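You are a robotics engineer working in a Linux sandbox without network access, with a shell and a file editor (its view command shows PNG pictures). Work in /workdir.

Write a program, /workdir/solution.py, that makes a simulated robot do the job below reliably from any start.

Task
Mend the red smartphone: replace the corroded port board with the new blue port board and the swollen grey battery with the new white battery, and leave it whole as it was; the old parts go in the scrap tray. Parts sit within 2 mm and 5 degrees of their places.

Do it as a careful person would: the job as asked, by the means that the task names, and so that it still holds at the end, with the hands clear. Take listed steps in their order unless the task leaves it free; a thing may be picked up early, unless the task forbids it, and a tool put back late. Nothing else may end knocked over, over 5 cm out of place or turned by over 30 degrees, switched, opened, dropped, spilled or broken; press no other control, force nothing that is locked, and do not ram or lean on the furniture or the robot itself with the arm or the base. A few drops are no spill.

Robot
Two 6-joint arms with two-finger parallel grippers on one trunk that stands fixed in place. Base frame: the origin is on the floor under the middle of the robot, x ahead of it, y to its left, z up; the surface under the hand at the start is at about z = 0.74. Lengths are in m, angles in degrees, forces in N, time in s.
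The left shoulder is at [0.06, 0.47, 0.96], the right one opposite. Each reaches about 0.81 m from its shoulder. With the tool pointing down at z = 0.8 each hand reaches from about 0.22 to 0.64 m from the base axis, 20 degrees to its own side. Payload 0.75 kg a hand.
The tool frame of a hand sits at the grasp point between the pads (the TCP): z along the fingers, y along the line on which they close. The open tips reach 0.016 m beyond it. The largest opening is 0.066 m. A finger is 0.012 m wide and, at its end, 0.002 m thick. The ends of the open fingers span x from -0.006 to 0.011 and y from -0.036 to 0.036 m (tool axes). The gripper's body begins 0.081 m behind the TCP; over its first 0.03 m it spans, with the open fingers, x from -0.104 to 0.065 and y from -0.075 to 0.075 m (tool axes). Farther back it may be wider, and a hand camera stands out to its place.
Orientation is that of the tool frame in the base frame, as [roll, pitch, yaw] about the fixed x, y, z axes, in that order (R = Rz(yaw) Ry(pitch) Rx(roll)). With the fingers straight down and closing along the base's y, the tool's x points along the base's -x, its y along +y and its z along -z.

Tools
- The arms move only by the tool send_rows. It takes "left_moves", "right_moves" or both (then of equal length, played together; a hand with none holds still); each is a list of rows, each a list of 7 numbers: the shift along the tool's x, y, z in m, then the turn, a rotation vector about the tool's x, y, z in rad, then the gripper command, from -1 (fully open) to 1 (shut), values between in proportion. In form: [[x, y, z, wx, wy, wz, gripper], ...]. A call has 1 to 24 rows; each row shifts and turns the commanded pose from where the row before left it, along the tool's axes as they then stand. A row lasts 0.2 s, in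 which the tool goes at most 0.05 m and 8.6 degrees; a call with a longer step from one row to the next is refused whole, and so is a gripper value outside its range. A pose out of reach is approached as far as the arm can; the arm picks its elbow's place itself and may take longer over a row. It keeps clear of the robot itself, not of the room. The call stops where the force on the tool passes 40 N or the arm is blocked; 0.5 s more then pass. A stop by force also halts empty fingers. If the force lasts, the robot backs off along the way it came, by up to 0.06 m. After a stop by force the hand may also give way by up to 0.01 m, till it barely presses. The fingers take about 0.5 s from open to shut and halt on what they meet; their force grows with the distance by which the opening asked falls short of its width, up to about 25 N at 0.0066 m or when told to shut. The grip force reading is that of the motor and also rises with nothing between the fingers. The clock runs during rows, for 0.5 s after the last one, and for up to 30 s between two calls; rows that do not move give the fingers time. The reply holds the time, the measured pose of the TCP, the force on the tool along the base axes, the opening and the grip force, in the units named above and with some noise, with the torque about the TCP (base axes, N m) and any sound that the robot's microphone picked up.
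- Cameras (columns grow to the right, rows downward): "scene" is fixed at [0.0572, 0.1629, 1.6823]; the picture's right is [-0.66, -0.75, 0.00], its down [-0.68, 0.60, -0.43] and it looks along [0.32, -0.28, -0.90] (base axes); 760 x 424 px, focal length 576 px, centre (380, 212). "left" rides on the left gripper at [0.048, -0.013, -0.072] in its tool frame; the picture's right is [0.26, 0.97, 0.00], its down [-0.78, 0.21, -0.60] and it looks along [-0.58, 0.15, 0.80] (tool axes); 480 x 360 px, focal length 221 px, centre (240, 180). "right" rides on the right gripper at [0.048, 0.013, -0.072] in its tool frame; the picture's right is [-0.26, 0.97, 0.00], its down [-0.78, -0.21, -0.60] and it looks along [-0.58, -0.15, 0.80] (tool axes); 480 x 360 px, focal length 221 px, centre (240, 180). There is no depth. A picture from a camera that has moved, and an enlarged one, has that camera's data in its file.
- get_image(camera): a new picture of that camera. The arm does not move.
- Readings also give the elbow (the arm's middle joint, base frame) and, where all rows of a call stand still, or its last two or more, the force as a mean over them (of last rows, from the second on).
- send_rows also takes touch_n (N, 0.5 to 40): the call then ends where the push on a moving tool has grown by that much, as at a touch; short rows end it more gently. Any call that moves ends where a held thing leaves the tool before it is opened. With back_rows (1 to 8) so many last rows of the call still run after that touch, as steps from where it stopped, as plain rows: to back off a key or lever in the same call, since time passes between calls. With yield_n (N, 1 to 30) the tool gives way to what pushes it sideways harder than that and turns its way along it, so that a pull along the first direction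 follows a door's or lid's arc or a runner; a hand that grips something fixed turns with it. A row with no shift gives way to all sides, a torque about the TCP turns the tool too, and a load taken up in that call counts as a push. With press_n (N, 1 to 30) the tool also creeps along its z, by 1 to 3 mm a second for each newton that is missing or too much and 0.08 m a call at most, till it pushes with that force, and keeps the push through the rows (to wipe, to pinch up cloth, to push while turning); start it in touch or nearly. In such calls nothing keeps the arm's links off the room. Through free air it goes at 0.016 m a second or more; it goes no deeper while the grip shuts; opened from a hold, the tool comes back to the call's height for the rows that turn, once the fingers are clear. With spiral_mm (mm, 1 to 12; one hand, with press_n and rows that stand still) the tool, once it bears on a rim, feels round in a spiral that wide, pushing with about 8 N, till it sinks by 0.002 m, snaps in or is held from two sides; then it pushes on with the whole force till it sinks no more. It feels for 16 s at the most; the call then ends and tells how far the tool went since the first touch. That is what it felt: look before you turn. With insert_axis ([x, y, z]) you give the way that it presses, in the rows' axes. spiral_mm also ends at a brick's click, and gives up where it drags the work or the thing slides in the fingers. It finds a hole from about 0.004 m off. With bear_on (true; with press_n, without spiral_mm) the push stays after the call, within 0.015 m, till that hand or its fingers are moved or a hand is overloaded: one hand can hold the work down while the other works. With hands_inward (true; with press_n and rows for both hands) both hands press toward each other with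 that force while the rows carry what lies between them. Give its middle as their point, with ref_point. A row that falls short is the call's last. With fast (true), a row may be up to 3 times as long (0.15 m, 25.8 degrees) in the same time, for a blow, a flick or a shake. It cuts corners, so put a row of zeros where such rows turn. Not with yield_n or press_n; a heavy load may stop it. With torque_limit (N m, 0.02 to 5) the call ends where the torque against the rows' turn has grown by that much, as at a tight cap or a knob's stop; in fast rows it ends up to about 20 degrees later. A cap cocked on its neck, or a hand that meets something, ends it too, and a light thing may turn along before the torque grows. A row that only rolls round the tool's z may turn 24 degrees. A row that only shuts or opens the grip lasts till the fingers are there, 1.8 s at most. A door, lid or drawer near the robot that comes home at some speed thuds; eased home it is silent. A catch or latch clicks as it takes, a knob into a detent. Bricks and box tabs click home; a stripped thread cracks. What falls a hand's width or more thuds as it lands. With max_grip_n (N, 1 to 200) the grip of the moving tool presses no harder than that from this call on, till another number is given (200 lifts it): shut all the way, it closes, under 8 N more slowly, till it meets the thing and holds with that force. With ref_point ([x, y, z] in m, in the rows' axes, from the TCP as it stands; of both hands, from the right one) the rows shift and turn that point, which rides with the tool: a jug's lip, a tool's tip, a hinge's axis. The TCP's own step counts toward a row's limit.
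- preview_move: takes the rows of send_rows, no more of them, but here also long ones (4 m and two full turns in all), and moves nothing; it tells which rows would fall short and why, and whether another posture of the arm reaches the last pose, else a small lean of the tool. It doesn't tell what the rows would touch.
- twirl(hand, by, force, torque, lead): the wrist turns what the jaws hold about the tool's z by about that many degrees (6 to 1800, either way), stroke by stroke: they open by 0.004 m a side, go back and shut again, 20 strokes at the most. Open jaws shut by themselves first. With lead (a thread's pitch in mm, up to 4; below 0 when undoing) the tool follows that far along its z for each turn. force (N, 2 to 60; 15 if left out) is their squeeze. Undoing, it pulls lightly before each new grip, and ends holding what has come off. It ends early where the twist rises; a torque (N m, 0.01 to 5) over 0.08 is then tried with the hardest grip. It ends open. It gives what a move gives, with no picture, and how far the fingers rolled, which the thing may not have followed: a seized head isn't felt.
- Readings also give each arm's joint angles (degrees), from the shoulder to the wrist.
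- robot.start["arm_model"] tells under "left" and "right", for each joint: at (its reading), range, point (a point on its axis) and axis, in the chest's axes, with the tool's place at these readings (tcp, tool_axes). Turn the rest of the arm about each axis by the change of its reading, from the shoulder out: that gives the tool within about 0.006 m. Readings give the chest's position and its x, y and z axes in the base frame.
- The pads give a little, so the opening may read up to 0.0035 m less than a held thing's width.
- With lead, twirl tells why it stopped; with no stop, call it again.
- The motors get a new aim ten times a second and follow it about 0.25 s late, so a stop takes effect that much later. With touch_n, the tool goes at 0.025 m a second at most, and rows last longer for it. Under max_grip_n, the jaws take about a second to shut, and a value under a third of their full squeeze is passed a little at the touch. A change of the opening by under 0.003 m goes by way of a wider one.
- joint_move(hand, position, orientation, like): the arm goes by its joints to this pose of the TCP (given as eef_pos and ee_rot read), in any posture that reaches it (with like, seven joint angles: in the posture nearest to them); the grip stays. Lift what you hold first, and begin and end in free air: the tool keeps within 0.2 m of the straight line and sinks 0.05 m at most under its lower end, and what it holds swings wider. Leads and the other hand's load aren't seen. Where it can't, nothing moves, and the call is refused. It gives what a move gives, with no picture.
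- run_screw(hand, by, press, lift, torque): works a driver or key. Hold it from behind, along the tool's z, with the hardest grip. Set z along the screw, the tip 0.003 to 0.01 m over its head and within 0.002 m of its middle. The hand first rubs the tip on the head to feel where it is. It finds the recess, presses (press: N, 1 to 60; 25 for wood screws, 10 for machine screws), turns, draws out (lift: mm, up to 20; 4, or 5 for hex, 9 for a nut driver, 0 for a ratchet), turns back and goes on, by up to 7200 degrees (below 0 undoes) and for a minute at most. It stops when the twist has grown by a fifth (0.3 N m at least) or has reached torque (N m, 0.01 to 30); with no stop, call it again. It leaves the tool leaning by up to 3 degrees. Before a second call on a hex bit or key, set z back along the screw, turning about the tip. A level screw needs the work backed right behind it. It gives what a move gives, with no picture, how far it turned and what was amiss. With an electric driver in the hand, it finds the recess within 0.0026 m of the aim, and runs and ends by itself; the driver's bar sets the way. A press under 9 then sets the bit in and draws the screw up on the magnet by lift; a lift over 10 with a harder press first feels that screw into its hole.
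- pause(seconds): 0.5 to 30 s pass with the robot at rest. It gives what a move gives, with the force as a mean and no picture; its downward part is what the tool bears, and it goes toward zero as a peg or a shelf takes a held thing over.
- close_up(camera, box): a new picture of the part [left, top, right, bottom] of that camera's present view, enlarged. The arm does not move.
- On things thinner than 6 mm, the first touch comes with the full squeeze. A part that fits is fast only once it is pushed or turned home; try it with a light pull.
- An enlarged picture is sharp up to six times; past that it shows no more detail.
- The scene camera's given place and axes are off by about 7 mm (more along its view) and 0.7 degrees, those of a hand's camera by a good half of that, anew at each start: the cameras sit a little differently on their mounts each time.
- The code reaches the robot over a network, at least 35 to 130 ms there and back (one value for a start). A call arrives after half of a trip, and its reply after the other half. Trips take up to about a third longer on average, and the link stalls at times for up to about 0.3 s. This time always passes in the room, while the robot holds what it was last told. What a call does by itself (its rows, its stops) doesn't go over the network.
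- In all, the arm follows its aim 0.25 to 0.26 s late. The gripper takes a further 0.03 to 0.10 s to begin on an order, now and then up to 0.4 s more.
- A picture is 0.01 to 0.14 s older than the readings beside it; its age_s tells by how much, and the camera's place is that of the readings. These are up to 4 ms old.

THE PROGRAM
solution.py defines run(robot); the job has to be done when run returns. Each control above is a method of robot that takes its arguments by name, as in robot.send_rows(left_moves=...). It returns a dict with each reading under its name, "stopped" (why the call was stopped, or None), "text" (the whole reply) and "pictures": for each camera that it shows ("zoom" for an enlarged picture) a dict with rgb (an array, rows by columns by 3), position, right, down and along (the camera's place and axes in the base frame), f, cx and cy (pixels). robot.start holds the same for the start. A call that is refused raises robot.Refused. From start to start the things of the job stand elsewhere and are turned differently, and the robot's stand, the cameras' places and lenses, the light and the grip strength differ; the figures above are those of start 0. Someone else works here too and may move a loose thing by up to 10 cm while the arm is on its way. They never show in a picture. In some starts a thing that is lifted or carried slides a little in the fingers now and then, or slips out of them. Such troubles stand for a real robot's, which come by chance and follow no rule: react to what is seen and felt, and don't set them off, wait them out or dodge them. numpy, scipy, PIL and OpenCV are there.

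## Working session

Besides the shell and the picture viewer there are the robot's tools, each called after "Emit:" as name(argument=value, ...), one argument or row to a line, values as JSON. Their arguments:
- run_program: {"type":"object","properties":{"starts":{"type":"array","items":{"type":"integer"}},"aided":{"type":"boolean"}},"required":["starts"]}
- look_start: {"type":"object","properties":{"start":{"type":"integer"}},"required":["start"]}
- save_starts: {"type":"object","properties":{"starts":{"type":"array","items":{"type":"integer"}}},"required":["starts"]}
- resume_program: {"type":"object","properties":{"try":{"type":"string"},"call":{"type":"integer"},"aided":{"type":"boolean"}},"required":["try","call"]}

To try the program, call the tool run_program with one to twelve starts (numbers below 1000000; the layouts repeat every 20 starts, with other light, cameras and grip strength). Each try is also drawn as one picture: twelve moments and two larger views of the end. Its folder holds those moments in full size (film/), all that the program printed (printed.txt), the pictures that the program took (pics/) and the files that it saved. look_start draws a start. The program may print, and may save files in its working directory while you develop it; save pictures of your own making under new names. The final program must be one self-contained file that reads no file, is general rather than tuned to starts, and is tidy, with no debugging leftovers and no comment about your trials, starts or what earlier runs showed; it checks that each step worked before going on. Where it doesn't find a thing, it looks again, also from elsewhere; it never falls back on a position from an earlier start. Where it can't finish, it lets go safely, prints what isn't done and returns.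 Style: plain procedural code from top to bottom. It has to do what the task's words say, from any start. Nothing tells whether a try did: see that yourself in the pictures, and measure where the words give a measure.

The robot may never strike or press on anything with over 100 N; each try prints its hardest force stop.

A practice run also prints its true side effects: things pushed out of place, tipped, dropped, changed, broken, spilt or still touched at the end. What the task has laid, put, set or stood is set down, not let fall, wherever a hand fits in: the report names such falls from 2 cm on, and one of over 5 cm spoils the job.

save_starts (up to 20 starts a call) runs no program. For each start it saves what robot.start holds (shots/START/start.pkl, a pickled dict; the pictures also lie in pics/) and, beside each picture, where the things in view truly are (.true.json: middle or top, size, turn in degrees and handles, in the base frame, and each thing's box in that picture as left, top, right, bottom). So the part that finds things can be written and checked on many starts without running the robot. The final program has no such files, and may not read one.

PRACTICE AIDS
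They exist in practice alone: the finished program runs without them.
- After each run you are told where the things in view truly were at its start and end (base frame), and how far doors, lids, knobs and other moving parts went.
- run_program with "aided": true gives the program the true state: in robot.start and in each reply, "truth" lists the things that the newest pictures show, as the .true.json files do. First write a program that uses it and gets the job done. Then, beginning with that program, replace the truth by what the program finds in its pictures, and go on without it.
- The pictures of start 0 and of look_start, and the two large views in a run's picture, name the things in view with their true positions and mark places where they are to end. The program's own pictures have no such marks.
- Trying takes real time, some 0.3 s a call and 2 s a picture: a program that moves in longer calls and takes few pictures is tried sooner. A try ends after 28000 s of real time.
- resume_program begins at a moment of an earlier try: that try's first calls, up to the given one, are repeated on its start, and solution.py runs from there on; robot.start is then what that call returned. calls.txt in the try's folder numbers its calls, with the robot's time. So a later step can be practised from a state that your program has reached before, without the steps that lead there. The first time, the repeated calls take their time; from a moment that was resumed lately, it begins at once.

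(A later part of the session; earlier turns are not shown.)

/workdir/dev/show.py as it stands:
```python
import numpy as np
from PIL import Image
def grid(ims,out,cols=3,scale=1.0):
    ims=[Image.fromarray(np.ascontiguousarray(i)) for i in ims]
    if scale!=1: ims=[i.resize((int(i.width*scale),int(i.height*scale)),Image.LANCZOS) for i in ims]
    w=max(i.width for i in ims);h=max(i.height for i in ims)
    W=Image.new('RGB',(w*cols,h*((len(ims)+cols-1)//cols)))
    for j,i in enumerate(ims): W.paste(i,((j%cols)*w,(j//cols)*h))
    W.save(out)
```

```bash
cd /workdir; cat src/f_moves.py src/g_job.py
```

```text
# ---------------------------------------------------------------- getting about

def within_reach(arm, tip):
    """The pose itself, or the nearest one toward the shoulder that the arm gets to."""
    toward = apply(inv(arm.mat), arm.points[1])[:2] - tip[:2, 3]
    toward *= 5 / np.linalg.norm(toward)
    for _ in range(80):
        if reaches(arm, tip):
            break
        tip = shifted(tip, *toward)
    return tip


def at_height(matrix, z):
    return shifted(matrix, z=z - matrix[2, 3])


def travel(arm, goal):
    """Go to a pose by way of a height at which the fingers and their load clear everything."""
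    here = tip_of(arm)
    safe = TRAVEL_HEIGHT + 2
    if np.linalg.norm(gap(goal, here)[:2]) > 6:
        if here[2, 3] < safe - 3:
            require(move(arm, at_height(here, safe), 10), "the hand met something while rising")
        if goal[2, 3] < safe:
            require(move(arm, at_height(goal, safe)), "the hand met something on its way")
            locate(arm)
    require(move(arm, goal, 30 if goal[2, 3] >= safe else 10), "the hand met something on its way")


def bear(arm, aim, force):
    """Add a vertical force (N, upward) to an aim, spread over the joints so that it stays vertical."""
    return send(arm, [aim + forward(arm, arm.q)[1][2] / 1000 * force / STIFFNESS] * 2)


def park(arm):
    arm.parked = True
    anchor(arm, downward(270, arm.sign * 320, 1000))


def find_mat(arm):
    """A first idea of where the mat lies, from the red cover in its middle."""
    cover = arm.things.cover
    for x, y in ((330, -50), (300, 30), (400, -120), (300, -150)):
        arm.mat = flat(x + 70, y, MAT_LEVEL)
        move(arm, downward(-70, 0, 170))
        snap(arm)
        seen = measure(arm, cover, cover.place, spread_of(10, 5), 130, 40, 6)
        if seen is not None:
            arm.mat = arm.mat @ flat(*seen[:2, 3], 0, yaw_of(seen))
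            return
    require(False, "the phone was not found")


def calibrate(arm):
    """Learn the arm's errors from several views of the mat, then where its fingers are."""
    side = arm.sign
    views = [(-70, 30 * side, 170, 0, 0), (-90, 120 * side, 130, 10, -15 * side), (-30, 150 * side, 110, 0, 15 * side)]
    seen = 0
    for view in views:
        move(arm, within_reach(arm, downward(*view)))
        seen += locate(arm)
    require(seen >= 2, "the mat's lines were not recognised")
    for x, y, z in ((-70, 190, 70), (-90, 250, 60), (-80, 100, 90)):
        move(arm, downward(x, y * side, z))
        locate(arm)
        if calibrate_fingers(arm):
            arm.ready = True
            return
    require(False, "the fingers were not recognised")


def take_over(arm):
    """Make this the working arm, with the other one out of its way."""
    if not arm.other.parked:
        here = tip_of(arm.other)
        move(arm.other, within_reach(arm.other, at_height(here, 110)))
        park(arm.other)
    arm.parked = False
    if not arm.ready:
        calibrate(arm)


# ---------------------------------------------------------------- finding things

def look_at_phone(arm):
    """Locate the hand, and follow the phone, whose holder stands loose on the mat."""
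    locate(arm)
    phone = arm.things.phone
    seen = measure(arm, phone, level(phone.place, 0), spread_of((1, 1, 0.7), (0.3, 0.3, 0.5)), 2.5, 0, 1)
    if seen is not None:
        shift_phone(arm.things, seen)
    return seen is not None


def shift_phone(things, place):
    for thing in vars(things).values():
        if thing.seat is not None and in_phone(things, thing):
            thing.place = place @ inv(things.phone.place) @ thing.place
    things.phone.place = place


def level(place, z=None):
    return flat(*place[:2, 3], place[2, 3] if z is None else z, yaw_of(place))


def seat_miss(things, thing, place):
    """How far a part is from its seat: across and in height (mm), and in angle (degrees)."""
    miss = untwist(inv(things.phone.place @ thing.seat) @ place)
    return np.hypot(*miss[:2]), miss[2], np.degrees(np.linalg.norm(miss[3:]))


def in_phone(things, thing):
    across, height, angle = seat_miss(things, thing, thing.place)
    return across < 4 and abs(height) < 9 and angle < 15


def view_of(arm, place, lean, back=0.0):
    return within_reach(arm, level(place, 0) @ downward(-back, 0, max(place[2, 3] + 22, 45), lean))


def find(arm, thing, lean):
    """Bring a thing's place up to date. If it has moved, search for it from higher up and all around."""
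    back = max(0, thing.half_x - 40)
    travel(arm, view_of(arm, thing.place, lean, back))
    if not see(arm, thing):
        lost_at = thing.place
        for x, y in ((-30, 0), (-90, 60), (-90, -60), (30, 70), (30, -70), (-130, 0)):
            travel(arm, within_reach(arm, downward(lost_at[0, 3] + x, lost_at[1, 3] + y, 110, 5)))
            locate(arm)
            if search(arm, thing, lost_at):
                travel(arm, view_of(arm, thing.place, lean, back))
                if see(arm, thing, 4):
                    return
                thing.place = lost_at
        require(False, f"the {thing.name} was not found")


def see(arm, thing, doubt=1.0):
    """Look at a thing that should be where it was. Tells whether it is."""
    if thing.seat is not None and in_phone(arm.things, thing):
        look_at_phone(arm)
    else:
        locate(arm)
    seen = measure(arm, thing, thing.place, spread_of((3, 3, 1.5 * doubt), (2 * doubt, 2 * doubt, 5)))
    if seen is not None:
        thing.place = seen
    return seen is not None


def search(arm, thing, around):
    for z in (0, REST_TOP, 25):
        seen = measure(arm, thing, level(around, z), spread_of((4, 4, 8), (6, 6, 6)), 130, 180, 6)
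        if seen is not None:
            print(f"the {thing.name} has moved by {np.linalg.norm(gap(seen, around)[:2]):.0f} mm")
            thing.place = seen
            return True
    return False


def see_in_hand(arm):
    """Measure how the held part sits between the fingers."""
    thing = arm.held
    require(holding(arm), f"the {thing.name} slipped out of the fingers")
    tip = tip_of(arm)
    seen = measure(arm, thing, tip @ arm.grip, spread_of((3, 1, 2), (1.5, 5, 1.5)))
    if seen is not None:
        arm.grip = inv(tip) @ seen
    return seen is not None


def holding(arm):
    return -4 < arm.width - 2 * arm.held.half_y < 1


# ---------------------------------------------------------------- picking and placing

def grasp_of(things, thing, place, lean):
    """Where the fingertips go to take a part by its sides."""
    overhangs = abs(place[2, 3] - REST_TOP) < 1.2 or (thing.seat is not None and in_phone(things, thing))
    depth = thing.depth if overhangs else max(thing.depth, 0.6)
    place = level(place) if tilt_of(place) < 4 else place
    return place @ downward(0, 0, depth + FINGER_HALF * np.sin(np.radians(lean)), lean)


def lean_for(arm, thing, *places):
    """The least lean with which this arm gets to a part at all these places, or None."""
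    for lean in range(0, 26, 4):
        if all(reaches(arm, grasp_of(arm.things, thing, level(place), lean)) for place in places):
            return lean
    return None


def pick_up(arm, thing, lean):
    things = arm.things
    set_opening(arm, min(FULL_OPENING, 2 * thing.half_y + 11))
    for _ in range(2):
        above = shifted(grasp_of(things, thing, thing.place, lean), z=thing.height + 4)
        travel(arm, above)
        require(see(arm, thing), f"the {thing.name} is no longer where it was")
        grasp = grasp_of(things, thing, thing.place, lean)
        if np.linalg.norm(gap(grasp, above)[:2]) < 4:
            break
    settle(arm, shifted(grasp, z=thing.height + 3), 0.8, 1.5, 0.8)
    move(arm, grasp, 3, learn=False)
    settle(arm, grasp, 1.5, 0.5, 1.5, tries=6)
    miss = gap(tip_of(arm), grasp)
    require(np.linalg.norm(miss[:2]) < 3 and -1.0 < miss[2] < 1.2, f"the fingers did not get down beside the {thing.name}")
    set_opening(arm, 0, 4)
    arm.held, arm.grip = thing, inv(tip_of(arm)) @ shifted(thing.place, *(tip_of(arm)[:3, 1] * (gap(tip_of(arm), grasp)[:3] @ tip_of(arm)[:3, 1])))
    require(holding(arm), f"the fingers did not close on the {thing.name}")
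    start = tip_of(arm)
    move(arm, shifted(start, z=8), 3, learn=False)
    aim = arm.aim
    for force in range(3, 30, 3):
        if tip_of(arm)[2, 3] > start[2, 3] + 4.5:
            break
        bear(arm, aim, force)
    print("lift", thing.name, force, gap(tip_of(arm), start)[:3])
    require(tip_of(arm)[2, 3] > start[2, 3] + 4.5, f"the {thing.name} does not come out")
    move(arm, at_height(start, max(start[2, 3] + 16, 0)), 8)
    locate(arm)
    require(see_in_hand(arm), f"the {thing.name} is not seen in the hand")


def let_go(arm):
    """Open the fingers and draw them up clear of the part."""
    thing, here = arm.held, tip_of(arm)
    thing.place = here @ arm.grip
    arm.held = None
    arm.aim_before = arm.aim
    send(arm, [led(arm, arm.q)])
    set_opening(arm, min(FULL_OPENING, 2 * thing.half_y + 9))
    move(arm, shifted(here, z=thing.height + 14), 5)


def set_down(arm, target):
    """Lay the held part down at a level place."""
    travel(arm, shifted(target, z=7) @ inv(arm.grip))
    locate(arm)
    see_in_hand(arm)
    goal = target @ inv(arm.grip)
    settle(arm, shifted(goal, z=4), 1.2, 2.0, 1.5)
    for sink in (1, 2, 3):
        move(arm, shifted(goal, z=-sink), 3, learn=False)
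        if gap(tip_of(arm), goal)[2] < 1.2:
            break
    print("set down", arm.held.name, sink, gap(tip_of(arm), goal)[:3])
    require(holding(arm), f"the {arm.held.name} slipped out of the fingers")
    let_go(arm)


def put_in(arm):
    """Bring the held part over its seat, feed it in and push it home."""
    thing, things = arm.held, arm.things
    drop = FRAME_TOP + 1.7 - thing.seat[2, 3]

    def goal(x, y, z):
        return things.phone.place @ flat(x, y, z) @ thing.seat @ inv(arm.grip)

    travel(arm, goal(0, 0, drop + 7))
    look_at_phone(arm)
    see_in_hand(arm)
    for x, y in ((0, 0), (0, 0), (0.8, 0), (-0.8, 0), (0, 0.8), (0, -0.8), (1.6, 0), (-1.6, 0)):
        move(arm, goal(x, y, drop + 1.5), 4)
        look_at_phone(arm)
        see_in_hand(arm)
        ok = settle(arm, goal(x, y, drop), 0.4, 0.9, 0.5, tries=20)
        before = gap(tip_of(arm), goal(0, 0, 0))
        move(arm, goal(x, y, -1.5), 2, learn=False)
        aim = arm.aim
        after = gap(tip_of(arm), goal(0, 0, 0))
        if after[2] > 1.5:
            bear(arm, aim, -3)
        print("put in", thing.name, (x, y), ok, before[:3], after[:3], gap(tip_of(arm), goal(0, 0, 0))[:3], arm.reply.split("\n")[-3:] if 0 else "")
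        if gap(tip_of(arm), goal(0, 0, 0))[2] < 2.2:
            break
    else:
        require(False, f"the {thing.name} does not go into its seat")
    for force in (-5, -10, -15, -20):
        bear(arm, aim, force)
        print("  press", force, gap(tip_of(arm), goal(0, 0, 0))[:3])
    bear(arm, aim, 0)
    let_go(arm)
# ---------------------------------------------------------------- the job

def target_of(things, thing, where):
    if where == "seat":
        return things.phone.place @ thing.seat
    if where == "tray":
        return level(things.tray.place, TRAY_FLOOR) @ flat(14 if thing is things.old_battery else -31, 0)
    return flat(*where)


def choose_arm(arms, thing, target):
    """The arm and the lean for taking a part from where it is to a target, or None."""
    leans = [(lean_for(arm, thing, thing.place, target), arm.parked, arm.side) for arm in arms]
    leans = [(lean + 5 * parked, lean, side) for lean, parked, side in leans if lean is not None]
    if not leans:
        return None, None
    _, lean, side = min(leans)
    return next(arm for arm in arms if arm.side == side), lean


def transfer(arms, thing, where):
    things = arms[0].things
    arm, lean = choose_arm(arms, thing, target_of(things, thing, where))
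    if arm is None:
        transfer(arms, thing, RELAY_SPOT)
        arm, lean = choose_arm(arms, thing, target_of(things, thing, where))
    print("==", thing.name, where, arm.side, lean)
    take_over(arm)
    find(arm, thing, lean)
    pick_up(arm, thing, lean)
    if where == "seat":
        put_in(arm)
    else:
        if where == "tray":
            find(arm, things.tray, lean)
        set_down(arm, target_of(things, thing, where))
    seen = see(arm, thing)
    print("done", thing.name, seen, gap(thing.place, target_of(things, thing, where)) * [1, 1, 1, 57, 57, 57])


def run(robot):
    things = make_things()
    left, right = arms = [make_arm(robot, side, things) for side in ("left", "right")]
    left.other, right.other = right, left
    for arm in arms:
        park(arm)
    right.parked = False
    find_mat(right)
    take_over(right)
    left.mat = right.mat @ inv(twist(right.errors[6:12]))
    for thing, where in ((things.cover, COVER_SPOT), (things.old_battery, "tray"), (things.speaker, SPEAKER_SPOT),
                         (things.old_board, "tray"), (things.new_board, "seat"), (things.speaker, "seat"),
                         (things.new_battery, "seat"), (things.cover, "seat")):
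        transfer(arms, thing, where)
    for arm in arms:
        if not arm.parked:
            take_over(arm.other) if 0 else move(arm, within_reach(arm, at_height(tip_of(arm), 110)))
```

```bash
cd /workdir; cat dev/devlib.py dev/logs.py; cat solution.py
```

```text
import glob,pickle,time
for _f in sorted(glob.glob('/workdir/src/*.py')): exec(compile(open(_f).read(),_f,'exec'),globals())
np.set_printoptions(precision=2,suppress=True,linewidth=170)
def strip(arm):
    return SimpleNamespace(**{k:v for k,v in vars(arm).items() if k not in('robot',)})
def draw(view,edges,T,col=(255,0,255),scale=1,im=None):
    if im is None:
        im=np.clip(view.rgb,0,255).astype('u1')
        if scale!=1: im=cv2.resize(im,None,fx=scale,fy=scale,interpolation=cv2.INTER_CUBIC)
    X=apply(T,edges[:,:3])
    for u in (project(view,X[X[:,2]>10])+.5)*scale-.5: cv2.circle(im,tuple(np.clip(np.round(u),-9999,9999).astype(int).tolist()),0 if scale==1 else 1,col,-1)
    return im
def show_pose(T): return np.r_[T[:3,3],Rotation.from_matrix(T[:3,:3]).as_euler('xyz',degrees=True)]
LAG=[]
_glide=glide
def glide(arm,path,learn=True,*a,**k):
    q0=arm.q.copy();r=_glide(arm,path,learn,*a,**k)
    LAG.append(dict(side=arm.side,q0=q0,path=np.array(path),q=arm.q.copy(),aim=arm.aim.copy(),learn=learn,held=arm.held is not None))
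    return r
class Spy:
    def __init__(s,robot): s._r=robot;s.start=robot.start;s.Refused=robot.Refused;s.truth={};s.n=0;s.pics=0;s.note(robot.start)
    def note(s,r):
        for t in r.get('truth') or []:
            if 'centre' in t: s.truth[t['name']]=t
    def __getattr__(s,n):
        f=getattr(s._r,n)
        def g(**k):
            r=f(**k);s.note(r);s.n+=1;s.pics+=n in('get_image','close_up');return r
        return g
    def where(s,name):
        t=[v for k,v in s.truth.items() if name in k][0];c=np.array(s.truth['clamped phone']['centre'])*1000;c[2]=748
        return (np.array(t['centre'])*1000-c).round().tolist(),t['yaw']+90,t['tilt']
def extra(a): return [l for l in a.reply.split('\n') if not l.startswith(('left','right','clock','chest'))]

LOG=[];SPY=[None]
_measure=measure;_zoom=zoom;_locate=locate;_take=take_reading
def pack(v): return SimpleNamespace(jpg=cv2.imencode('.png',np.clip(v.rgb,0,255).astype('u1'))[1],f=v.f,centre=v.centre)
def unpack(v): return SimpleNamespace(rgb=cv2.imdecode(v.jpg,1).astype('f4'),f=v.f,centre=v.centre)
def freeze(arm):
    import copy
    d={k:v for k,v in vars(arm).items() if k not in('robot','other','lens','found','seen','things','held')}
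    d['places']={k:t.place.copy() for k,t in vars(arm.things).items()}
    d['held']=[k for k,t in vars(arm.things).items() if t is arm.held]
    return d
def key_of(arm,thing): return [k for k,t in vars(arm.things).items() if t is thing][0]
ZOOMS=[];PACKED={}
def packed(v):
    if not hasattr(v,'p'): v.p=pack(v)
    return v.p
def zoom(arm,*a,**k):
    v=_zoom(arm,*a,**k);ZOOMS.append(v);return v
def measure(arm,thing,expected,spread,*a,**k):
    ZOOMS.clear();st=freeze(arm);r=_measure(arm,thing,expected,spread,*a,**k)
    if SPY[0]:
        T=camera_at(arm,arm.q)
        LOG.append(dict(kind='measure',n=SPY[0].n,state=st,thing=key_of(arm,thing),expected=expected,spread=spread,args=a,lens=packed(arm.lens),zooms=[packed(z) for z in ZOOMS],T=T,pose=T@arm.seen.pose,good=arm.seen.good,share=arm.seen.share,ok=r is not None))
        print(f'   m{len(LOG)-1} c{SPY[0].n}',thing.name,'HELD' if thing is arm.held else '',r is not None,arm.seen.good,round(arm.seen.share,2),show_pose(T@arm.seen.pose))
    return r
def locate(arm):
    st=freeze(arm);t0=tip_of(arm);r=_locate(arm)
    if SPY[0]:
        LOG.append(dict(kind='locate',n=SPY[0].n,state=st,lens=packed(arm.lens),T=camera_at(arm,arm.q),good=arm.found.good,share=arm.found.share,ok=r))
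        j=gap(tip_of(arm),t0)[:3]
        if not r or np.abs(j).max()>1: print(f'   l{len(LOG)-1} c{SPY[0].n}',arm.side,r,arm.found.good,round(arm.found.share,2),'jump',j,'tip',tip_of(arm)[:3,3])
    return r
def take_reading(arm,reply):
    _take(arm,reply)
    if SPY[0] and SPY[0].n:
        e=extra(arm);e=[l for l in e if l.strip() and 'mean' not in l and not l.startswith('truth')]
        if e: print(f'   c{SPY[0].n} reply',e)
_run=run
def dev_run(robot):
    SPY[0]=Spy(robot)
    try: _run(SPY[0])
    finally:
        pickle.dump(LOG,open('log.pkl','wb'));pickle.dump(LAG,open('lag.pkl','wb'))
import sys; sys.path.insert(0,'/workdir/dev')
from devlib import *
import devlib
from show import grid
def load(run): return pickle.load(open(f'/workdir/runs/{run}/log.pkl','rb'))
def thaw(e):
    d=dict(e['state']);a=SimpleNamespace(**d);a.things=make_things()
    for k,p in d['places'].items(): getattr(a.things,k).place=p
    a.held=getattr(a.things,d['held'][0]) if d['held'] else None
    a.lens=unpack(e['lens']);return a
def u8(v,g=0.7): return np.clip(255*(np.maximum(v.rgb,0)/255)**g,0,255).astype('u1')
def replay(e,expected=None,spread=None,args=None):
    a=thaw(e);th=getattr(a.things,e['thing']);z=[unpack(v) for v in e['zooms']]
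    devlib.zoom=lambda *x,**k:z[0] if z else a.lens
    r=devlib._measure(a,th,e['expected'] if expected is None else expected,e['spread'] if spread is None else spread,*(e['args'] if args is None else args))
    return a,th,(z[0] if z else a.lens),r
def overlay(a,th,v):
    S=a.seen;E=edges_of(th,inv(S.pose)[:3,3]);im=u8(v)
    X=apply(S.pose,E[:,:3]);vis=~hidden(X,occluders(a,th))&in_view(v,X)
    for j,p in enumerate(project(v,X)):
        if vis[j]: cv2.circle(im,tuple(np.round(p).astype(int).tolist()),1,(0,255,0) if j in getattr(S,'index',[]) else (255,0,255),-1)
    return im
def picture(e):
    if e['kind']=='locate':
        a=thaw(e);im=draw(a.lens,mat_edges(),inv(e['T']))
    else:
        a,th,v,r=replay(e);im=overlay(a,th,v)
    return im
if __name__=='__main__':
    ims=[]
    for arg in sys.argv[1:]:
        run,idx=arg.split(':');L=load(run)
        for i in idx.split(','):
            raw=i.endswith('r');e=L[int(i.rstrip('r'))];im=u8(unpack(e['lens'])) if raw else picture(e)
            cv2.putText(im,f'{run} {i}',(4,14),0,0.5,(255,255,0),1);ims.append(im)
    grid(ims,'/workdir/pics/a.png',min(4,len(ims)))
import sys; sys.path.insert(0,'/workdir/dev')
from devlib import dev_run as run
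```

```bash
cd /workdir; ls runs/015_start7 runs/015_start7/film; cat runs/015_start7/printed.txt | cut -c1-190
```

```text
runs/015_start7:
calls.txt
film
film.png
lag.pkl
log.pkl
pics
printed.txt
solution.py

runs/015_start7/film:
00_0s.png
01_24s.png
02_43s.png
03_67s.png
04_92s.png
05_117s.png
06_137s.png
07_172s.png
08_213s.png
09_264s.png
10_308s.png
11_370s.png
   m0 c5 back cover  True 92 0.84 [60.97 44.23 20.87  0.42  1.82 -3.08]
   l1 c7 right True 387 0.93 jump [-2.25  0.39  0.31] tip [-72.13 -30.64 168.92]
   l2 c9 right True 390 0.93 jump [-4.07  1.13  0.09] tip [ -93.01 -118.36  130.5 ]
== back cover (0, -235, 0) right 16
   m6 c19 phone  True 120 1.0 [ 0.72  0.15  0.41 -0.26  0.19 -0.04]
   m7 c20 back cover  True 136 0.94 [ 0.62  0.14 22.65  0.03  0.09 -0.08]
   m10 c26 phone  True 89 1.0 [-0.12  0.13  0.53  0.04  0.16 -0.08]
   m11 c27 back cover  True 117 0.95 [ 1.13  0.16 22.63 -0.17  0.31 -0.13]
   c33 reply ['heard: pop']
lift back cover 3 [0.68 0.42 6.32]
   m13 c36 back cover HELD True 100 0.91 [ 2.47  2.3  39.99  0.27  0.07 -0.29]
   m16 c41 back cover HELD True 103 0.93 [   0.87 -233.38    8.14    0.03    0.01    0.16]
set down back cover 1 [ 0.14  0.95 -0.15]
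   m18 c48 back cover  True 116 0.94 [   0.02 -234.35   -0.69   -0.54    0.09    0.05]
done back cover True [ 0.02  0.65 -0.69 -0.54  0.09  0.05]
== swollen battery tray left 20
   l19 c52 left True 319 0.95 jump [ 7.95 -7.84 -8.05] tip [-65.89  26.27 160.89]
   l20 c54 left True 205 0.93 jump [ 2.   -0.95 -1.16] tip [-87.3  119.38 128.49]
   l21 c56 left True 103 0.9 jump [-1.27 -0.08  0.68] tip [-31.67 151.12 111.09]
   l23 c63 left True 75 0.61 jump [ 1.13 -1.32  0.9 ] tip [-5.56 -2.13 48.19]
   m24 c64 phone  True 152 0.99 [-0.8   0.95  0.27  0.23  0.05 -0.07]
   m25 c65 swollen battery  True 101 0.89 [-6.55  0.45 26.22  0.33  1.33  0.13]
   m27 c69 phone  True 136 0.99 [-0.39  0.    0.03 -0.06 -0.08 -0.14]
   m28 c70 swollen battery  True 109 0.96 [-5.22  0.13 25.01 -0.09  0.34 -0.09]
lift swollen battery 3 [0.37 0.54 5.52]
   m30 c79 swollen battery HELD True 86 0.88 [-5.96  0.98 38.85  0.26  0.78  0.07]
   l31 c81 left False 14 1.0 jump [0. 0. 0.] tip [ 21.45 215.86  45.17]
   m32 c82 scrap tray  True 68 0.99 [ 33.97 215.46  -0.31  -0.5    0.28  -0.15]
   l33 c84 left False 15 1.0 jump [0. 0. 0.] tip [ 51.15 216.04  44.43]
   l34 c86 left False 15 1.0 jump [0. 0. 0.] tip [ 49.49 216.11  12.22]
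   m35 c87 swollen battery HELD True 92 0.94 [ 48.86 216.3    9.52  -0.04  -0.72  -0.03]
set down swollen battery 1 [-0.13 -0.43 -0.34]
   l36 c93 left False 19 1.0 jump [0. 0. 0.] tip [ 48.81 214.32  24.46]
   m37 c94 swollen battery  True 107 0.94 [ 48.66 215.14   3.06  -0.1   -0.18  -0.28]
done swollen battery True [ 0.69 -0.28 -0.54 -0.1  -0.18 -0.12]
== speaker bar (-70, 110, 6.6) left 4
   l38 c97 left True 209 0.92 jump [-1.66 -0.15  0.01] tip [-54.01  -1.43  50.73]
   m39 c98 phone  True 227 0.85 [-0.47  0.11  0.5  -0.04  0.15 -0.02]
   m40 c99 speaker bar  True 86 0.66 [-47.34   0.26  28.2    1.36   0.01   0.73]
   m43 c104 phone  True 234 0.93 [0.58 0.14 0.32 0.02 0.39 0.01]
   m44 c105 speaker bar  True 87 0.78 [-47.05   0.17  27.78   0.39  -0.27   0.2 ]
   c117 reply ['heard: pop']
lift speaker bar 3 [-0.06  0.44  4.9 ]
   m46 c121 speaker bar HELD True 104 0.87 [-46.82   0.81  42.41   0.13   0.12  -0.27]
   m49 c126 speaker bar HELD True 105 0.88 [-68.85 110.21  14.9   -0.25   0.02  -0.26]
set down speaker bar 1 [0.1  0.78 0.61]
   m51 c135 speaker bar  True 128 0.98 [-70.08 110.53   7.2   -0.39   0.01   0.19]
done speaker bar True [-0.08  0.53  0.6  -0.39  0.01  0.19]
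== corroded port board tray left 4
   m53 c138 phone  True 255 0.93 [0.47 0.22 0.34 0.01 0.52 0.02]
   m54 c139 corroded port board  True 109 0.87 [-47.4    0.21  25.11  -0.22   0.05  -0.12]
   m56 c142 phone  True 243 0.93 [ 0.58  0.26  0.29  0.07  0.47 -0.01]
   m57 c143 corroded port board  True 104 0.83 [-47.38   0.09  25.06   0.03   0.06   0.02]
lift corroded port board 3 [ 0.14 -0.07  5.5 ]
   m59 c158 corroded port board HELD True 92 0.71 [-47.88   1.08  40.59   0.22  -0.98  -0.36]
   l60 c161 left False 23 1.0 jump [0. 0. 0.] tip [ 21.42 215.95  43.63]
   m61 c162 scrap tray  True 107 1.0 [ 34.61 215.3   -0.02   0.06   0.4    0.  ]
   l62 c164 left False 23 1.0 jump [0. 0. 0.] tip [  5.77 213.96  42.37]
   l63 c166 left False 20 1.0 jump [0. 0. 0.] tip [  4.89 214.31  12.24]
   m64 c167 corroded port board HELD True 100 0.77 [  5.43 214.49  13.25  -0.07   1.17   0.15]
set down corroded port board 3 [ 2.02 -1.45  1.93]
   l65 c177 left False 22 1.0 jump [0. 0. 0.] tip [  4.09 213.93  20.79]
   m66 c178 corroded port board  True 99 0.65 [  5.73 213.81   4.01  -0.08   1.49  -0.32]
done corroded port board True [ 2.12 -1.48  0.41 -0.08  1.48 -0.32]
== new port board seat right 4
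   m68 c183 new port board  True 128 0.84 [ -54.83 -124.83    6.81    0.29   -1.05    0.12]
   m70 c187 new port board  True 117 0.77 [ -54.77 -124.71    6.98    0.24   -0.73    0.06]
lift new port board 3 [-0.49  1.11  6.47]
   m72 c197 new port board HELD True 109 0.84 [ -56.45 -125.77   20.17   -0.16    0.23   -0.36]
   m75 c202 phone  True 215 0.93 [ 0.59  0.14  0.15 -0.31  0.5  -0.16]
   m76 c203 new port board HELD True 100 0.77 [-48.01  -1.27  40.35  -0.08   0.43   0.  ]
   m78 c205 phone  True 213 0.93 [ 0.59  0.12  0.13 -0.4   0.56 -0.19]
   m79 c206 new port board HELD True 99 0.76 [-47.19  -0.22  34.71  -0.29   0.5   -0.02]
put in new port board (0, 0) True [ 0.46 -0.08  8.52] [-0.39  0.4   1.22] [-0.39  0.4   1.22] 
  press -5 [-0.14  0.39 -0.29]
  press -10 [ 0.03  0.36 -0.48]
  press -15 [ 0.06  0.29 -0.69]
  press -20 [ 0.15  0.32 -0.8 ]
   m81 c220 phone  True 245 0.94 [ 0.52  0.21  0.3  -0.3   0.44 -0.14]
   m82 c221 new port board  True 110 0.86 [-46.64   0.97  24.95   0.    -2.47   0.06]
done new port board True [ 0.05  0.51 -0.32  0.3  -2.9   0.2 ]
== speaker bar seat left 4
   m84 c226 speaker bar  True 130 1.0 [-70.16 110.73   7.6   -0.29   0.03   0.2 ]
   m86 c230 speaker bar  True 130 1.0 [-70.13 110.57   7.38  -0.54   0.32   0.09]
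lift speaker bar 3 [-0.55  0.83  6.29]
   m88 c239 speaker bar HELD True 109 0.91 [-71.67 113.15  21.02   0.06   0.62  -0.11]
   m91 c244 phone  True 227 0.94 [0.52 0.3  0.23 0.16 0.47 0.02]
   m92 c245 speaker bar HELD True 107 0.89 [-47.83  -0.9   41.78  -0.2    0.53  -0.14]
   m94 c247 phone  True 225 0.94 [0.52 0.27 0.2  0.2  0.52 0.01]
   m95 c248 speaker bar HELD True 107 0.89 [-46.41  -1.82  38.4   -0.34   0.33   0.06]
put in speaker bar (0, 0) True [ 0.22 -0.35  5.43] [-0.26 -0.56  0.81] [-0.26 -0.56  0.81] 
   c262 reply ['heard: snap']
  press -5 [-0.47  0.2  -0.08]
  press -10 [-0.49  0.12 -0.18]
  press -15 [-0.4   0.21 -0.39]
  press -20 [-0.29  0.08 -0.59]
   m97 c270 phone  True 253 0.93 [ 0.49  0.24  0.27  0.08  0.44 -0.04]
   m98 c271 speaker bar  True 85 0.77 [-47.11   0.32  27.64   0.77  -0.33   0.6 ]
done speaker bar True [-0.41  0.09 -0.59  0.69 -0.77  0.64]
== new battery seat right 12
   m100 c276 new battery  True 108 0.95 [  55.18 -124.87    6.78    0.22   -0.01    0.09]
   m102 c280 new battery  True 108 0.95 [  55.31 -124.74    6.73    0.16    0.01    0.1 ]
lift new battery 3 [-0.48 -0.61  5.73]
   m104 c288 new battery HELD True 93 0.96 [  54.79 -125.51   20.22    0.18    0.17    0.4 ]
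   m107 c294 phone  True 67 0.94 [ 0.18  0.24  0.34 -0.17  0.34 -0.13]
   m108 c295 new battery HELD True 91 0.94 [-4.19  0.35 42.51  0.16  0.24 -0.13]
   m110 c298 phone  True 91 0.95 [-0.09  0.27  0.45 -0.26  0.19 -0.13]
   m111 c299 new battery HELD True 91 0.94 [-3.9   0.62 37.57  0.07  0.29 -0.27]
put in new battery (0, 0) True [ 0.24 -0.    9.4 ] [ 0.83  0.22 -0.03] [ 0.83  0.22 -0.03] 
  press -5 [ 0.88  0.16 -0.33]
  press -10 [ 0.65 -0.01 -0.45]
  press -15 [ 0.44 -0.04 -0.71]
  press -20 [ 0.08 -0.41 -0.88]
   m113 c313 phone  True 130 0.98 [-0.47  0.19  0.45 -0.06  0.11  0.01]
   m114 c314 new battery  True 104 0.91 [-4.57  0.5  25.07 -0.06  0.14 -0.15]
done new battery True [ 0.75  0.29  0.   -0.    0.03 -0.16]
== back cover seat right 16
   l115 c316 right True 140 0.86 jump [ 0.33 -0.3  -1.24] tip [ -19.36 -234.24   44.95]
   m116 c317 back cover  True 130 0.94 [   0.09 -234.18   -0.91   -0.12   -0.02    0.01]
   m119 c323 back cover  True 115 0.93 [   0.29 -234.26   -0.56   -0.39    0.15    0.02]
lift back cover 3 [-0.94 -1.25  6.75]
   m121 c338 back cover HELD True 102 0.94 [  -0.65 -234.43   15.23   -0.13    0.48   -0.1 ]
   m123 c342 phone  False 24 1.0 [-0.47  0.63  0.29  0.02  0.02 -0.15]
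   m124 c343 back cover HELD True 100 0.9 [-2.41  0.12 38.93 -0.11  0.57 -0.11]
   m126 c346 phone  False 23 1.0 [-1.42  0.16  0.68  0.07 -0.1  -0.2 ]
   m127 c347 back cover HELD True 102 0.93 [-3.31 -1.91 31.28 -0.47  0.54  0.09]
put in back cover (0, 0) True [ 0.28  0.27 11.01] [1.58 0.56 2.73] [ 1.41 -0.18  0.21] 
   c370 reply ['heard: snap']
  press -5 [ 1.34 -0.24 -0.33]
  press -10 [ 1.41 -0.19 -0.54]
  press -15 [ 1.58 -0.03 -1.27]
  press -20 [ 1.54 -0.04 -1.66]
   m129 c379 phone  True 92 0.75 [ 0.16  0.23  0.38 -0.11  0.19 -0.12]
   m130 c380 back cover  True 114 0.93 [ 1.05  0.23 22.34 -0.32  0.37 -0.29]
done back cover True [ 0.81 -0.04 -0.73 -0.21  0.18 -0.17]
```

View /workdir/start0/pics/000_scene.png

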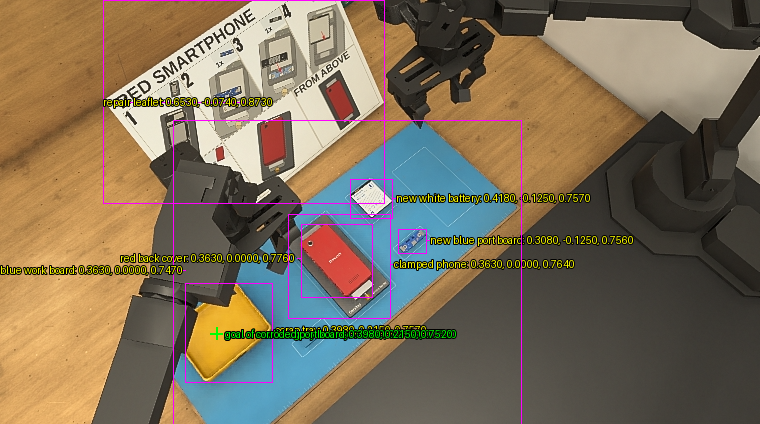

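View /workdir/runs/015_start7/film.png

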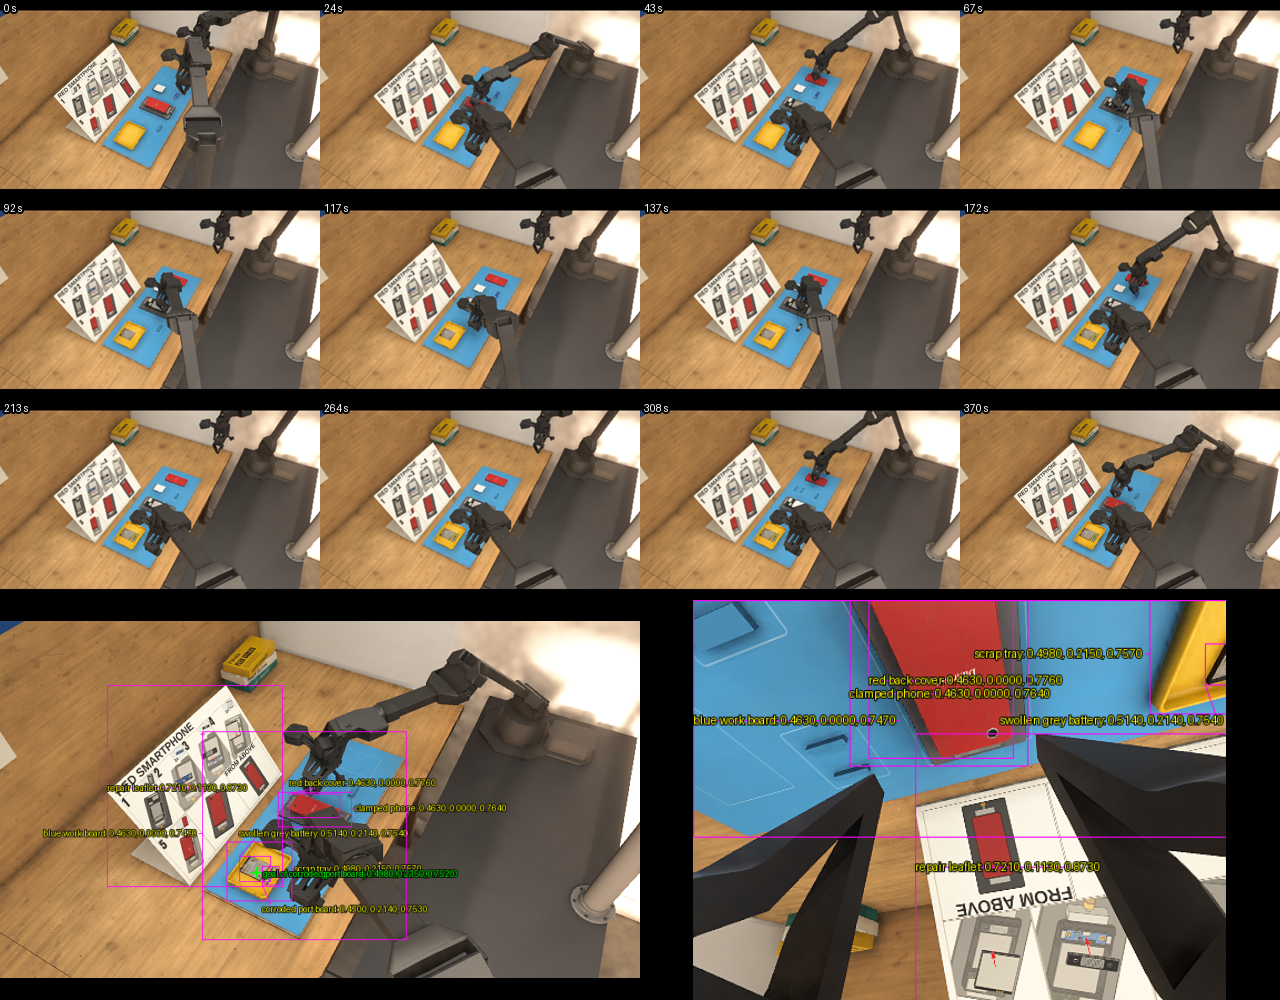

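```bash
cd /workdir; for s in 2 4 9; do echo "=== $s"; grep -v "^   m" runs/015_start$s/printed.txt | cut -c1-170; done; ls pics | head -50; ls shots | head -30; cat shots/0/*.true.json | head -150
```

```text
=== 2
   l1 c7 right True 375 0.9 jump [-3.55 11.79 -4.48] tip [-76.49 -17.72 164.72]
   l2 c9 right True 387 0.93 jump [-6.56  1.34 -0.61] tip [ -96.14 -118.72  128.58]
== back cover (0, -235, 0) right 0
   c34 reply ['heard: pop']
lift back cover 6 [0.06 1.32 9.94]
set down back cover 1 [2.19 1.3  1.07]
done back cover True [ 2.57  1.45 -0.71 -0.71 -0.01  0.09]
== swollen battery tray left 0
   l19 c53 left True 263 0.84 jump [  9.26 -23.49   5.02] tip [-62.58   8.49 173.72]
   l20 c55 left True 214 0.92 jump [-4.78 -0.1   0.38] tip [-94.45 120.41 130.62]
   l21 c57 left True 96 0.96 jump [ 1.06  3.25 -1.52] tip [-29.52 154.86 106.8 ]
   l23 c64 left True 131 0.96 jump [-1.15 -0.97  0.12] tip [-4.   -2.85 46.38]
lift swollen battery 3 [ 0.04 -0.6   7.51]
   l31 c81 left False 22 1.0 jump [0. 0. 0.] tip [ 19.56 216.59  45.14]
   l33 c84 left False 20 1.0 jump [0. 0. 0.] tip [ 45.55 215.61  41.62]
   l34 c86 left False 16 1.0 jump [0. 0. 0.] tip [ 46.11 215.44  10.62]
set down swollen battery 1 [ 0.26 -0.61  0.08]
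   l36 c94 left False 19 1.0 jump [0. 0. 0.] tip [ 46.34 213.7   21.3 ]
done swollen battery True [-0.2  -0.47 -0.17 -0.17 -0.15 -0.1 ]
== speaker bar (-70, 110, 6.6) left 0
   c108 reply ['heard: pop']
lift speaker bar 3 [ 0.63 -0.94  6.98]
   c114 reply ['stopped in row 5 (left hand): the held thing left the tool; the commanded pose is now the measured one']
stopped: stopped in row 5 (left hand): the held thing left the tool; the commanded pose is now the measured one
Traceback (most recent call last):
  File "/workdir/dev/devlib.py", line 74, in dev_run
    try: _run(SPY[0])
         ~~~~^^^^^^^^
  File "/workdir/src/g_job.py", line 54, in run
    transfer(arms, thing, where)
    ~~~~~~~~^^^^^^^^^^^^^^^^^^^^
  File "/workdir/src/g_job.py", line 36, in transfer
    set_down(arm, target_of(things, thing, where))
    ~~~~~~~~^^^^^^^^^^^^^^^^^^^^^^^^^^^^^^^^^^^^^^
  File "/workdir/src/f_moves.py", line 239, in set_down
    travel(arm, shifted(target, z=7) @ inv(arm.grip))
    ~~~~~~^^^^^^^^^^^^^^^^^^^^^^^^^^^^^^^^^^^^^^^^^^^
  File "/workdir/src/f_moves.py", line 28, in travel
    require(move(arm, goal, 30 if goal[2, 3] >= safe else 10), "the hand met something on its way")
    ~~~~~~~^^^^^^^^^^^^^^^^^^^^^^^^^^^^^^^^^^^^^^^^^^^^^^^^^^^^^^^^^^^^^^^^^^^^^^^^^^^^^^^^^^^^^^^^
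  File "/workdir/src/a_math.py", line 3, in require
    raise RuntimeError(trouble)
RuntimeError: the hand met something on its way
=== 4
   l1 c7 right True 367 0.81 jump [  9.43 -10.59  -2.37] tip [-59.31 -40.5  167.42]
   l2 c9 right True 194 0.48 jump [-4.17  0.72  0.93] tip [ -93.11 -120.49  133.22]
   l3 c11 right True 251 0.94 jump [ 8.7  -1.52 -2.39] tip [ -22.25 -152.83  106.17]
   l4 c13 right True 241 0.93 jump [ 5.51  0.24 -1.38] tip [ -63.86 -189.9    68.93]
== back cover (0, -235, 0) right 0
   l5 c18 right True 165 0.99 jump [-0.3   1.57  3.33] tip [-22.94   0.88  46.32]
   c34 reply ['heard: pop']
lift back cover 3 [-0.52 -0.37  6.05]
   l14 c40 right True 39 0.95 jump [ 0.34  0.19 -1.29] tip [  -1.27 -234.51   42.68]
set down back cover 1 [-0.47  0.72 -0.04]
done back cover True [-0.86  0.73 -0.79 -0.94  0.1   0.44]
== swollen battery tray left 4
   l19 c54 left True 284 0.88 jump [-7.06 11.84  5.68] tip [-76.1   43.28 174.85]
   l20 c56 left True 212 0.85 jump [-4.44  2.09 -1.15] tip [-93.12 121.51 130.11]
   l21 c58 left True 100 0.99 jump [-0.22 -2.6   0.96] tip [-29.96 148.39 109.64]
   l22 c60 left True 120 0.99 jump [-1.6   0.47  0.26] tip [-69.78 191.06  69.82]
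   l23 c65 left True 151 0.99 jump [ 1.21  2.92 -1.76] tip [-10.77  14.85  44.54]
lift swollen battery 3 [0.09 0.19 7.01]
   l32 c91 left False 23 1.0 jump [0. 0. 0.] tip [ 18.92 215.22  43.82]
   l34 c94 left False 15 1.0 jump [0. 0. 0.] tip [ 51.06 217.77  43.33]
   l35 c96 left False 16 1.0 jump [0. 0. 0.] tip [ 51.46 216.38  12.81]
set down swollen battery 1 [ 0.32 -1.64  0.13]
   l37 c104 left False 19 1.0 jump [0. 0. 0.] tip [ 52.32 216.22  22.18]
done swollen battery True [ 0.14 -1.69 -0.35  0.01 -0.2  -0.17]
== speaker bar (-70, 110, 6.6) left 0
   c128 reply ['heard: pop']
lift speaker bar 3 [ 0.87 -0.57  8.84]
set down speaker bar 1 [-0.14  0.31  0.58]
done speaker bar True [-1.03  1.74  0.71 -0.44  0.12 -0.1 ]
== corroded port board tray left 0
   l53 c146 left True 222 0.96 jump [ 0.75  0.05 -1.22] tip [-45.7   -0.03  46.37]
lift corroded port board 3 [-0.71  1.11  5.13]
   l61 c164 left False 23 1.0 jump [0. 0. 0.] tip [ 24.12 217.11  43.09]
   l63 c167 left False 24 1.0 jump [0. 0. 0.] tip [  6.11 216.2   42.39]
   l64 c169 left False 20 1.0 jump [0. 0. 0.] tip [  5.18 215.61  11.34]
set down corroded port board 1 [0.73 1.14 0.38]
   l66 c176 left False 22 1.0 jump [0. 0. 0.] tip [  5.05 217.56  18.99]
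done corroded port board True [-0.05  1.18 -0.62  0.2   1.76 -0.61]
== new port board seat right 0
lift new port board 3 [-0.98  0.32  6.48]
put in new port board (0, 0) True [0.02 0.1  8.35] [ 0.45 -0.17  0.15] [ 0.45 -0.17  0.15] 
  press -5 [ 0.45 -0.07  0.05]
  press -10 [ 0.28  0.14 -0.51]
  press -15 [ 0.43  0.06 -0.47]
  press -20 [ 0.48 -0.01 -0.49]
done new port board True [ 0.21 -0.02 -0.21  0.34 -1.   -0.35]
== speaker bar seat right 0
lift speaker bar 3 [0.64 2.78 9.83]
put in speaker bar (0, 0) True [ 0.02 -0.19  6.16] [0.36 0.16 0.44] [0.36 0.16 0.44] 
   c260 reply ['heard: snap']
  press -5 [ 0.3  -0.32 -0.35]
  press -10 [ 0.32 -0.4  -0.21]
  press -15 [ 0.31 -0.39 -0.2 ]
  press -20 [ 0.43 -0.47 -0.16]
   c265 reply ['heard: pop']
done speaker bar True [-0.06  0.2  -0.67  0.8  -0.61 -0.27]
== new battery seat right 0
lift new battery 3 [-0.43 -0.42  6.45]
put in new battery (0, 0) True [ 0.15 -0.23  9.  ] [-0.83 -0.11 -0.14] [-0.83 -0.11 -0.14] 
  press -5 [-0.39  0.39 -0.31]
  press -10 [-0.29  0.29 -0.31]
  press -15 [-0.31  0.27 -0.35]
  press -20 [-0.18 -0.19 -0.3 ]
done new battery True [ 0.58  0.28 -0.28 -0.01 -0.12 -0.12]
== back cover seat right 0
   l116 c311 right True 151 1.0 jump [-0.13 -0.45 -1.31] tip [ -23.11 -235.95   45.24]
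lift back cover 3 [0.54 0.04 7.15]
put in back cover (0, 0) True [ 0.3   0.26 10.81] [-0.34  0.08 -0.05] [-0.34  0.08 -0.05] 
   c340 reply ['heard: snap']
  press -5 [-0.42 -0.04 -0.56]
  press -10 [-0.53  0.   -0.7 ]
  press -15 [-0.43  0.   -0.7 ]
  press -20 [-0.43 -0.08 -0.59]
done back cover True [ 0.37  0.   -0.97 -1.   -0.13  0.05]
=== 9
   l1 c7 right True 388 0.94 jump [-7.46  1.07  2.05] tip [-75.31 -29.21 170.75]
   l2 c9 right True 367 0.94 jump [ 4.74 -1.53  0.8 ] tip [ -84.29 -122.02  130.25]
   l3 c11 right True 288 0.99 jump [ 1.26  1.   -0.33] tip [ -28.28 -149.69  109.17]
== back cover (0, -235, 0) right 0
   l5 c18 right True 185 0.96 jump [-1.2   0.33 -0.65] tip [-25.14   0.42  45.81]
   c32 reply ['heard: pop']
lift back cover 6 [0.44 0.55 9.07]
   l14 c38 right True 47 0.67 jump [ 1.24 -0.65  0.96] tip [  -0.62 -235.04   42.1 ]
set down back cover 1 [-0.65 -0.55 -0.44]
done back cover True [-0.62 -0.54 -0.97 -1.01  0.09  0.28]
== swollen battery (10, 98, 0) right 4
   l19 c50 right True 167 0.91 jump [-1.8   0.64 -0.59] tip [-8.63  0.85 46.72]
lift swollen battery 3 [0.08 0.48 6.95]
set down swollen battery 2 [ 0.34  0.67 -0.12]
done swollen battery True [ 0.8   0.5  -0.43  0.11  0.16  0.04]
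== swollen battery tray left 12
   l32 c83 left True 155 0.48 jump [6.65 4.38 1.07] tip [-91.87  87.16 170.21]
   l33 c85 left True 99 0.42 jump [-1.63  2.82  1.8 ] tip [-92.12 123.12 132.3 ]
   l34 c87 left True 42 0.43 jump [ 2.14  0.17 -0.77] tip [-26.24 152.25 108.16]
   l35 c89 left True 58 0.48 jump [ 1.25 -0.79  0.62] tip [-67.62 190.4   69.37]
   l36 c94 left False 19 0.41 jump [0. 0. 0.] tip [ 8.55 98.3  45.44]
   l38 c97 left True 127 0.95 jump [ -0.05 -15.49   1.57] tip [-23.69  88.82 109.55]
the swollen battery has moved by 1 mm
lift swollen battery 3 [ 0.96 -2.05  9.39]
   l46 c114 left False 21 0.95 jump [0. 0. 0.] tip [ 21.91 215.3   45.58]
   l48 c117 left False 11 1.0 jump [0. 0. 0.] tip [ 46.95 219.53  43.76]
   l49 c119 left False 15 1.0 jump [0. 0. 0.] tip [ 46.57 216.64  11.58]
set down swollen battery 1 [ 0.74 -2.04  0.95]
   l51 c126 left False 19 1.0 jump [0. 0. 0.] tip [ 48.64 214.88  24.31]
done swollen battery True [ 0.65 -2.33 -0.71 -0.36  0.18 -0.49]
== speaker bar (-70, 110, 6.6) right 0
   c141 reply ['heard: pop']
lift speaker bar 3 [-0.44 -0.45  5.84]
set down speaker bar 1 [1.21 1.06 0.74]
done speaker bar True [ 0.79  0.94  0.84  0.71  0.1  -0.11]
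== corroded port board (10, 98, 0) right 4
lift corroded port board 3 [ 0.33 -0.24  6.38]
set down corroded port board 1 [-0.23  1.28  1.  ]
done corroded port board True [-0.08  1.47 -0.48  0.03  1.25 -0.22]
== corroded port board tray left 4
lift corroded port board 3 [-0.89 -0.41  5.1 ]
   l85 c209 left False 22 1.0 jump [0. 0. 0.] tip [ 22.72 217.7   45.85]
   l87 c212 left False 22 1.0 jump [0. 0. 0.] tip [  4.   215.47  43.85]
   l88 c214 left False 19 1.0 jump [0. 0. 0.] tip [  4.52 215.77  14.81]
set down corroded port board 1 [-0.32 -0.6  -0.1 ]
   l90 c221 left False 22 1.0 jump [0. 0. 0.] tip [  2.43 216.79  19.78]
done corroded port board True [-0.79 -0.65 -0.23  0.13  1.93 -0.12]
== new port board seat right 0
lift new port board 3 [0.95 0.31 8.18]
put in new port board (0, 0) True [0.08 0.38 9.43] [-0.11 -0.04  0.  ] [-0.11 -0.04  0.  ] 
  press -5 [ 0.27  0.07 -0.05]
  press -10 [ 0.55  0.1  -0.61]
  press -15 [ 0.55  0.1  -0.71]
  press -20 [ 0.72  0.01 -1.6 ]
done new port board True [ 0.05 -0.31 -0.27  0.15 -0.42 -0.15]
== speaker bar seat right 0
lift speaker bar 3 [-0.21 -0.27  7.16]
put in speaker bar (0, 0) True [-0.24  0.26  5.49] [1.67 1.2  1.76] [1.99 1.33 1.47] 
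  press -5 [2.07 1.44 1.46]
  press -10 [2.3  1.36 1.18]
  press -15 [2.63 1.36 0.51]
  press -20 [ 3.29  0.52 -0.69]
done speaker bar True [ 3.88  0.98  1.54  0.37 11.42  0.1 ]
== new battery seat right 0
   l124 c307 right True 155 0.95 jump [-0.39 -1.25  0.21] tip [  55.75 -127.39   44.09]
lift new battery 3 [-0.27  0.2   6.24]
put in new battery (0, 0) True [ 0.09 -0.05  9.4 ] [0.77 1.53 2.26] [0.66 1.38 1.37] 
  press -5 [0.75 1.24 0.58]
  press -10 [ 0.68 -0.39 -2.06]
  press -15 [ 0.7  -0.37 -2.64]
  press -20 [ 0.77 -0.41 -2.8 ]
done new battery True [ 0.62  0.06 -0.35 -0.03 -0.12  0.42]
== back cover seat right 0
lift back cover 3 [-0.24 -0.58  6.1 ]
put in back cover (0, 0) True [ 0.22  0.18 10.44] [-0.35  0.05  0.55] [-0.35  0.05  0.55] 
  press -5 [0.1  0.1  0.09]
  press -10 [0.13 0.32 0.01]
  press -15 [ 0.44  0.17 -0.12]
  press -20 [ 0.59  0.07 -0.19]
done back cover True [-1.7  -0.16  0.51 -1.56  1.22  0.24]
a.png
b.png
m0.png
m1.png
m2.png
m3.png
0
1
10
11
12
13
14
15
16
17
18
19
2
3
4
5
6
7
8
9cat: 'shots/0/*.true.json': No such file or directory
```

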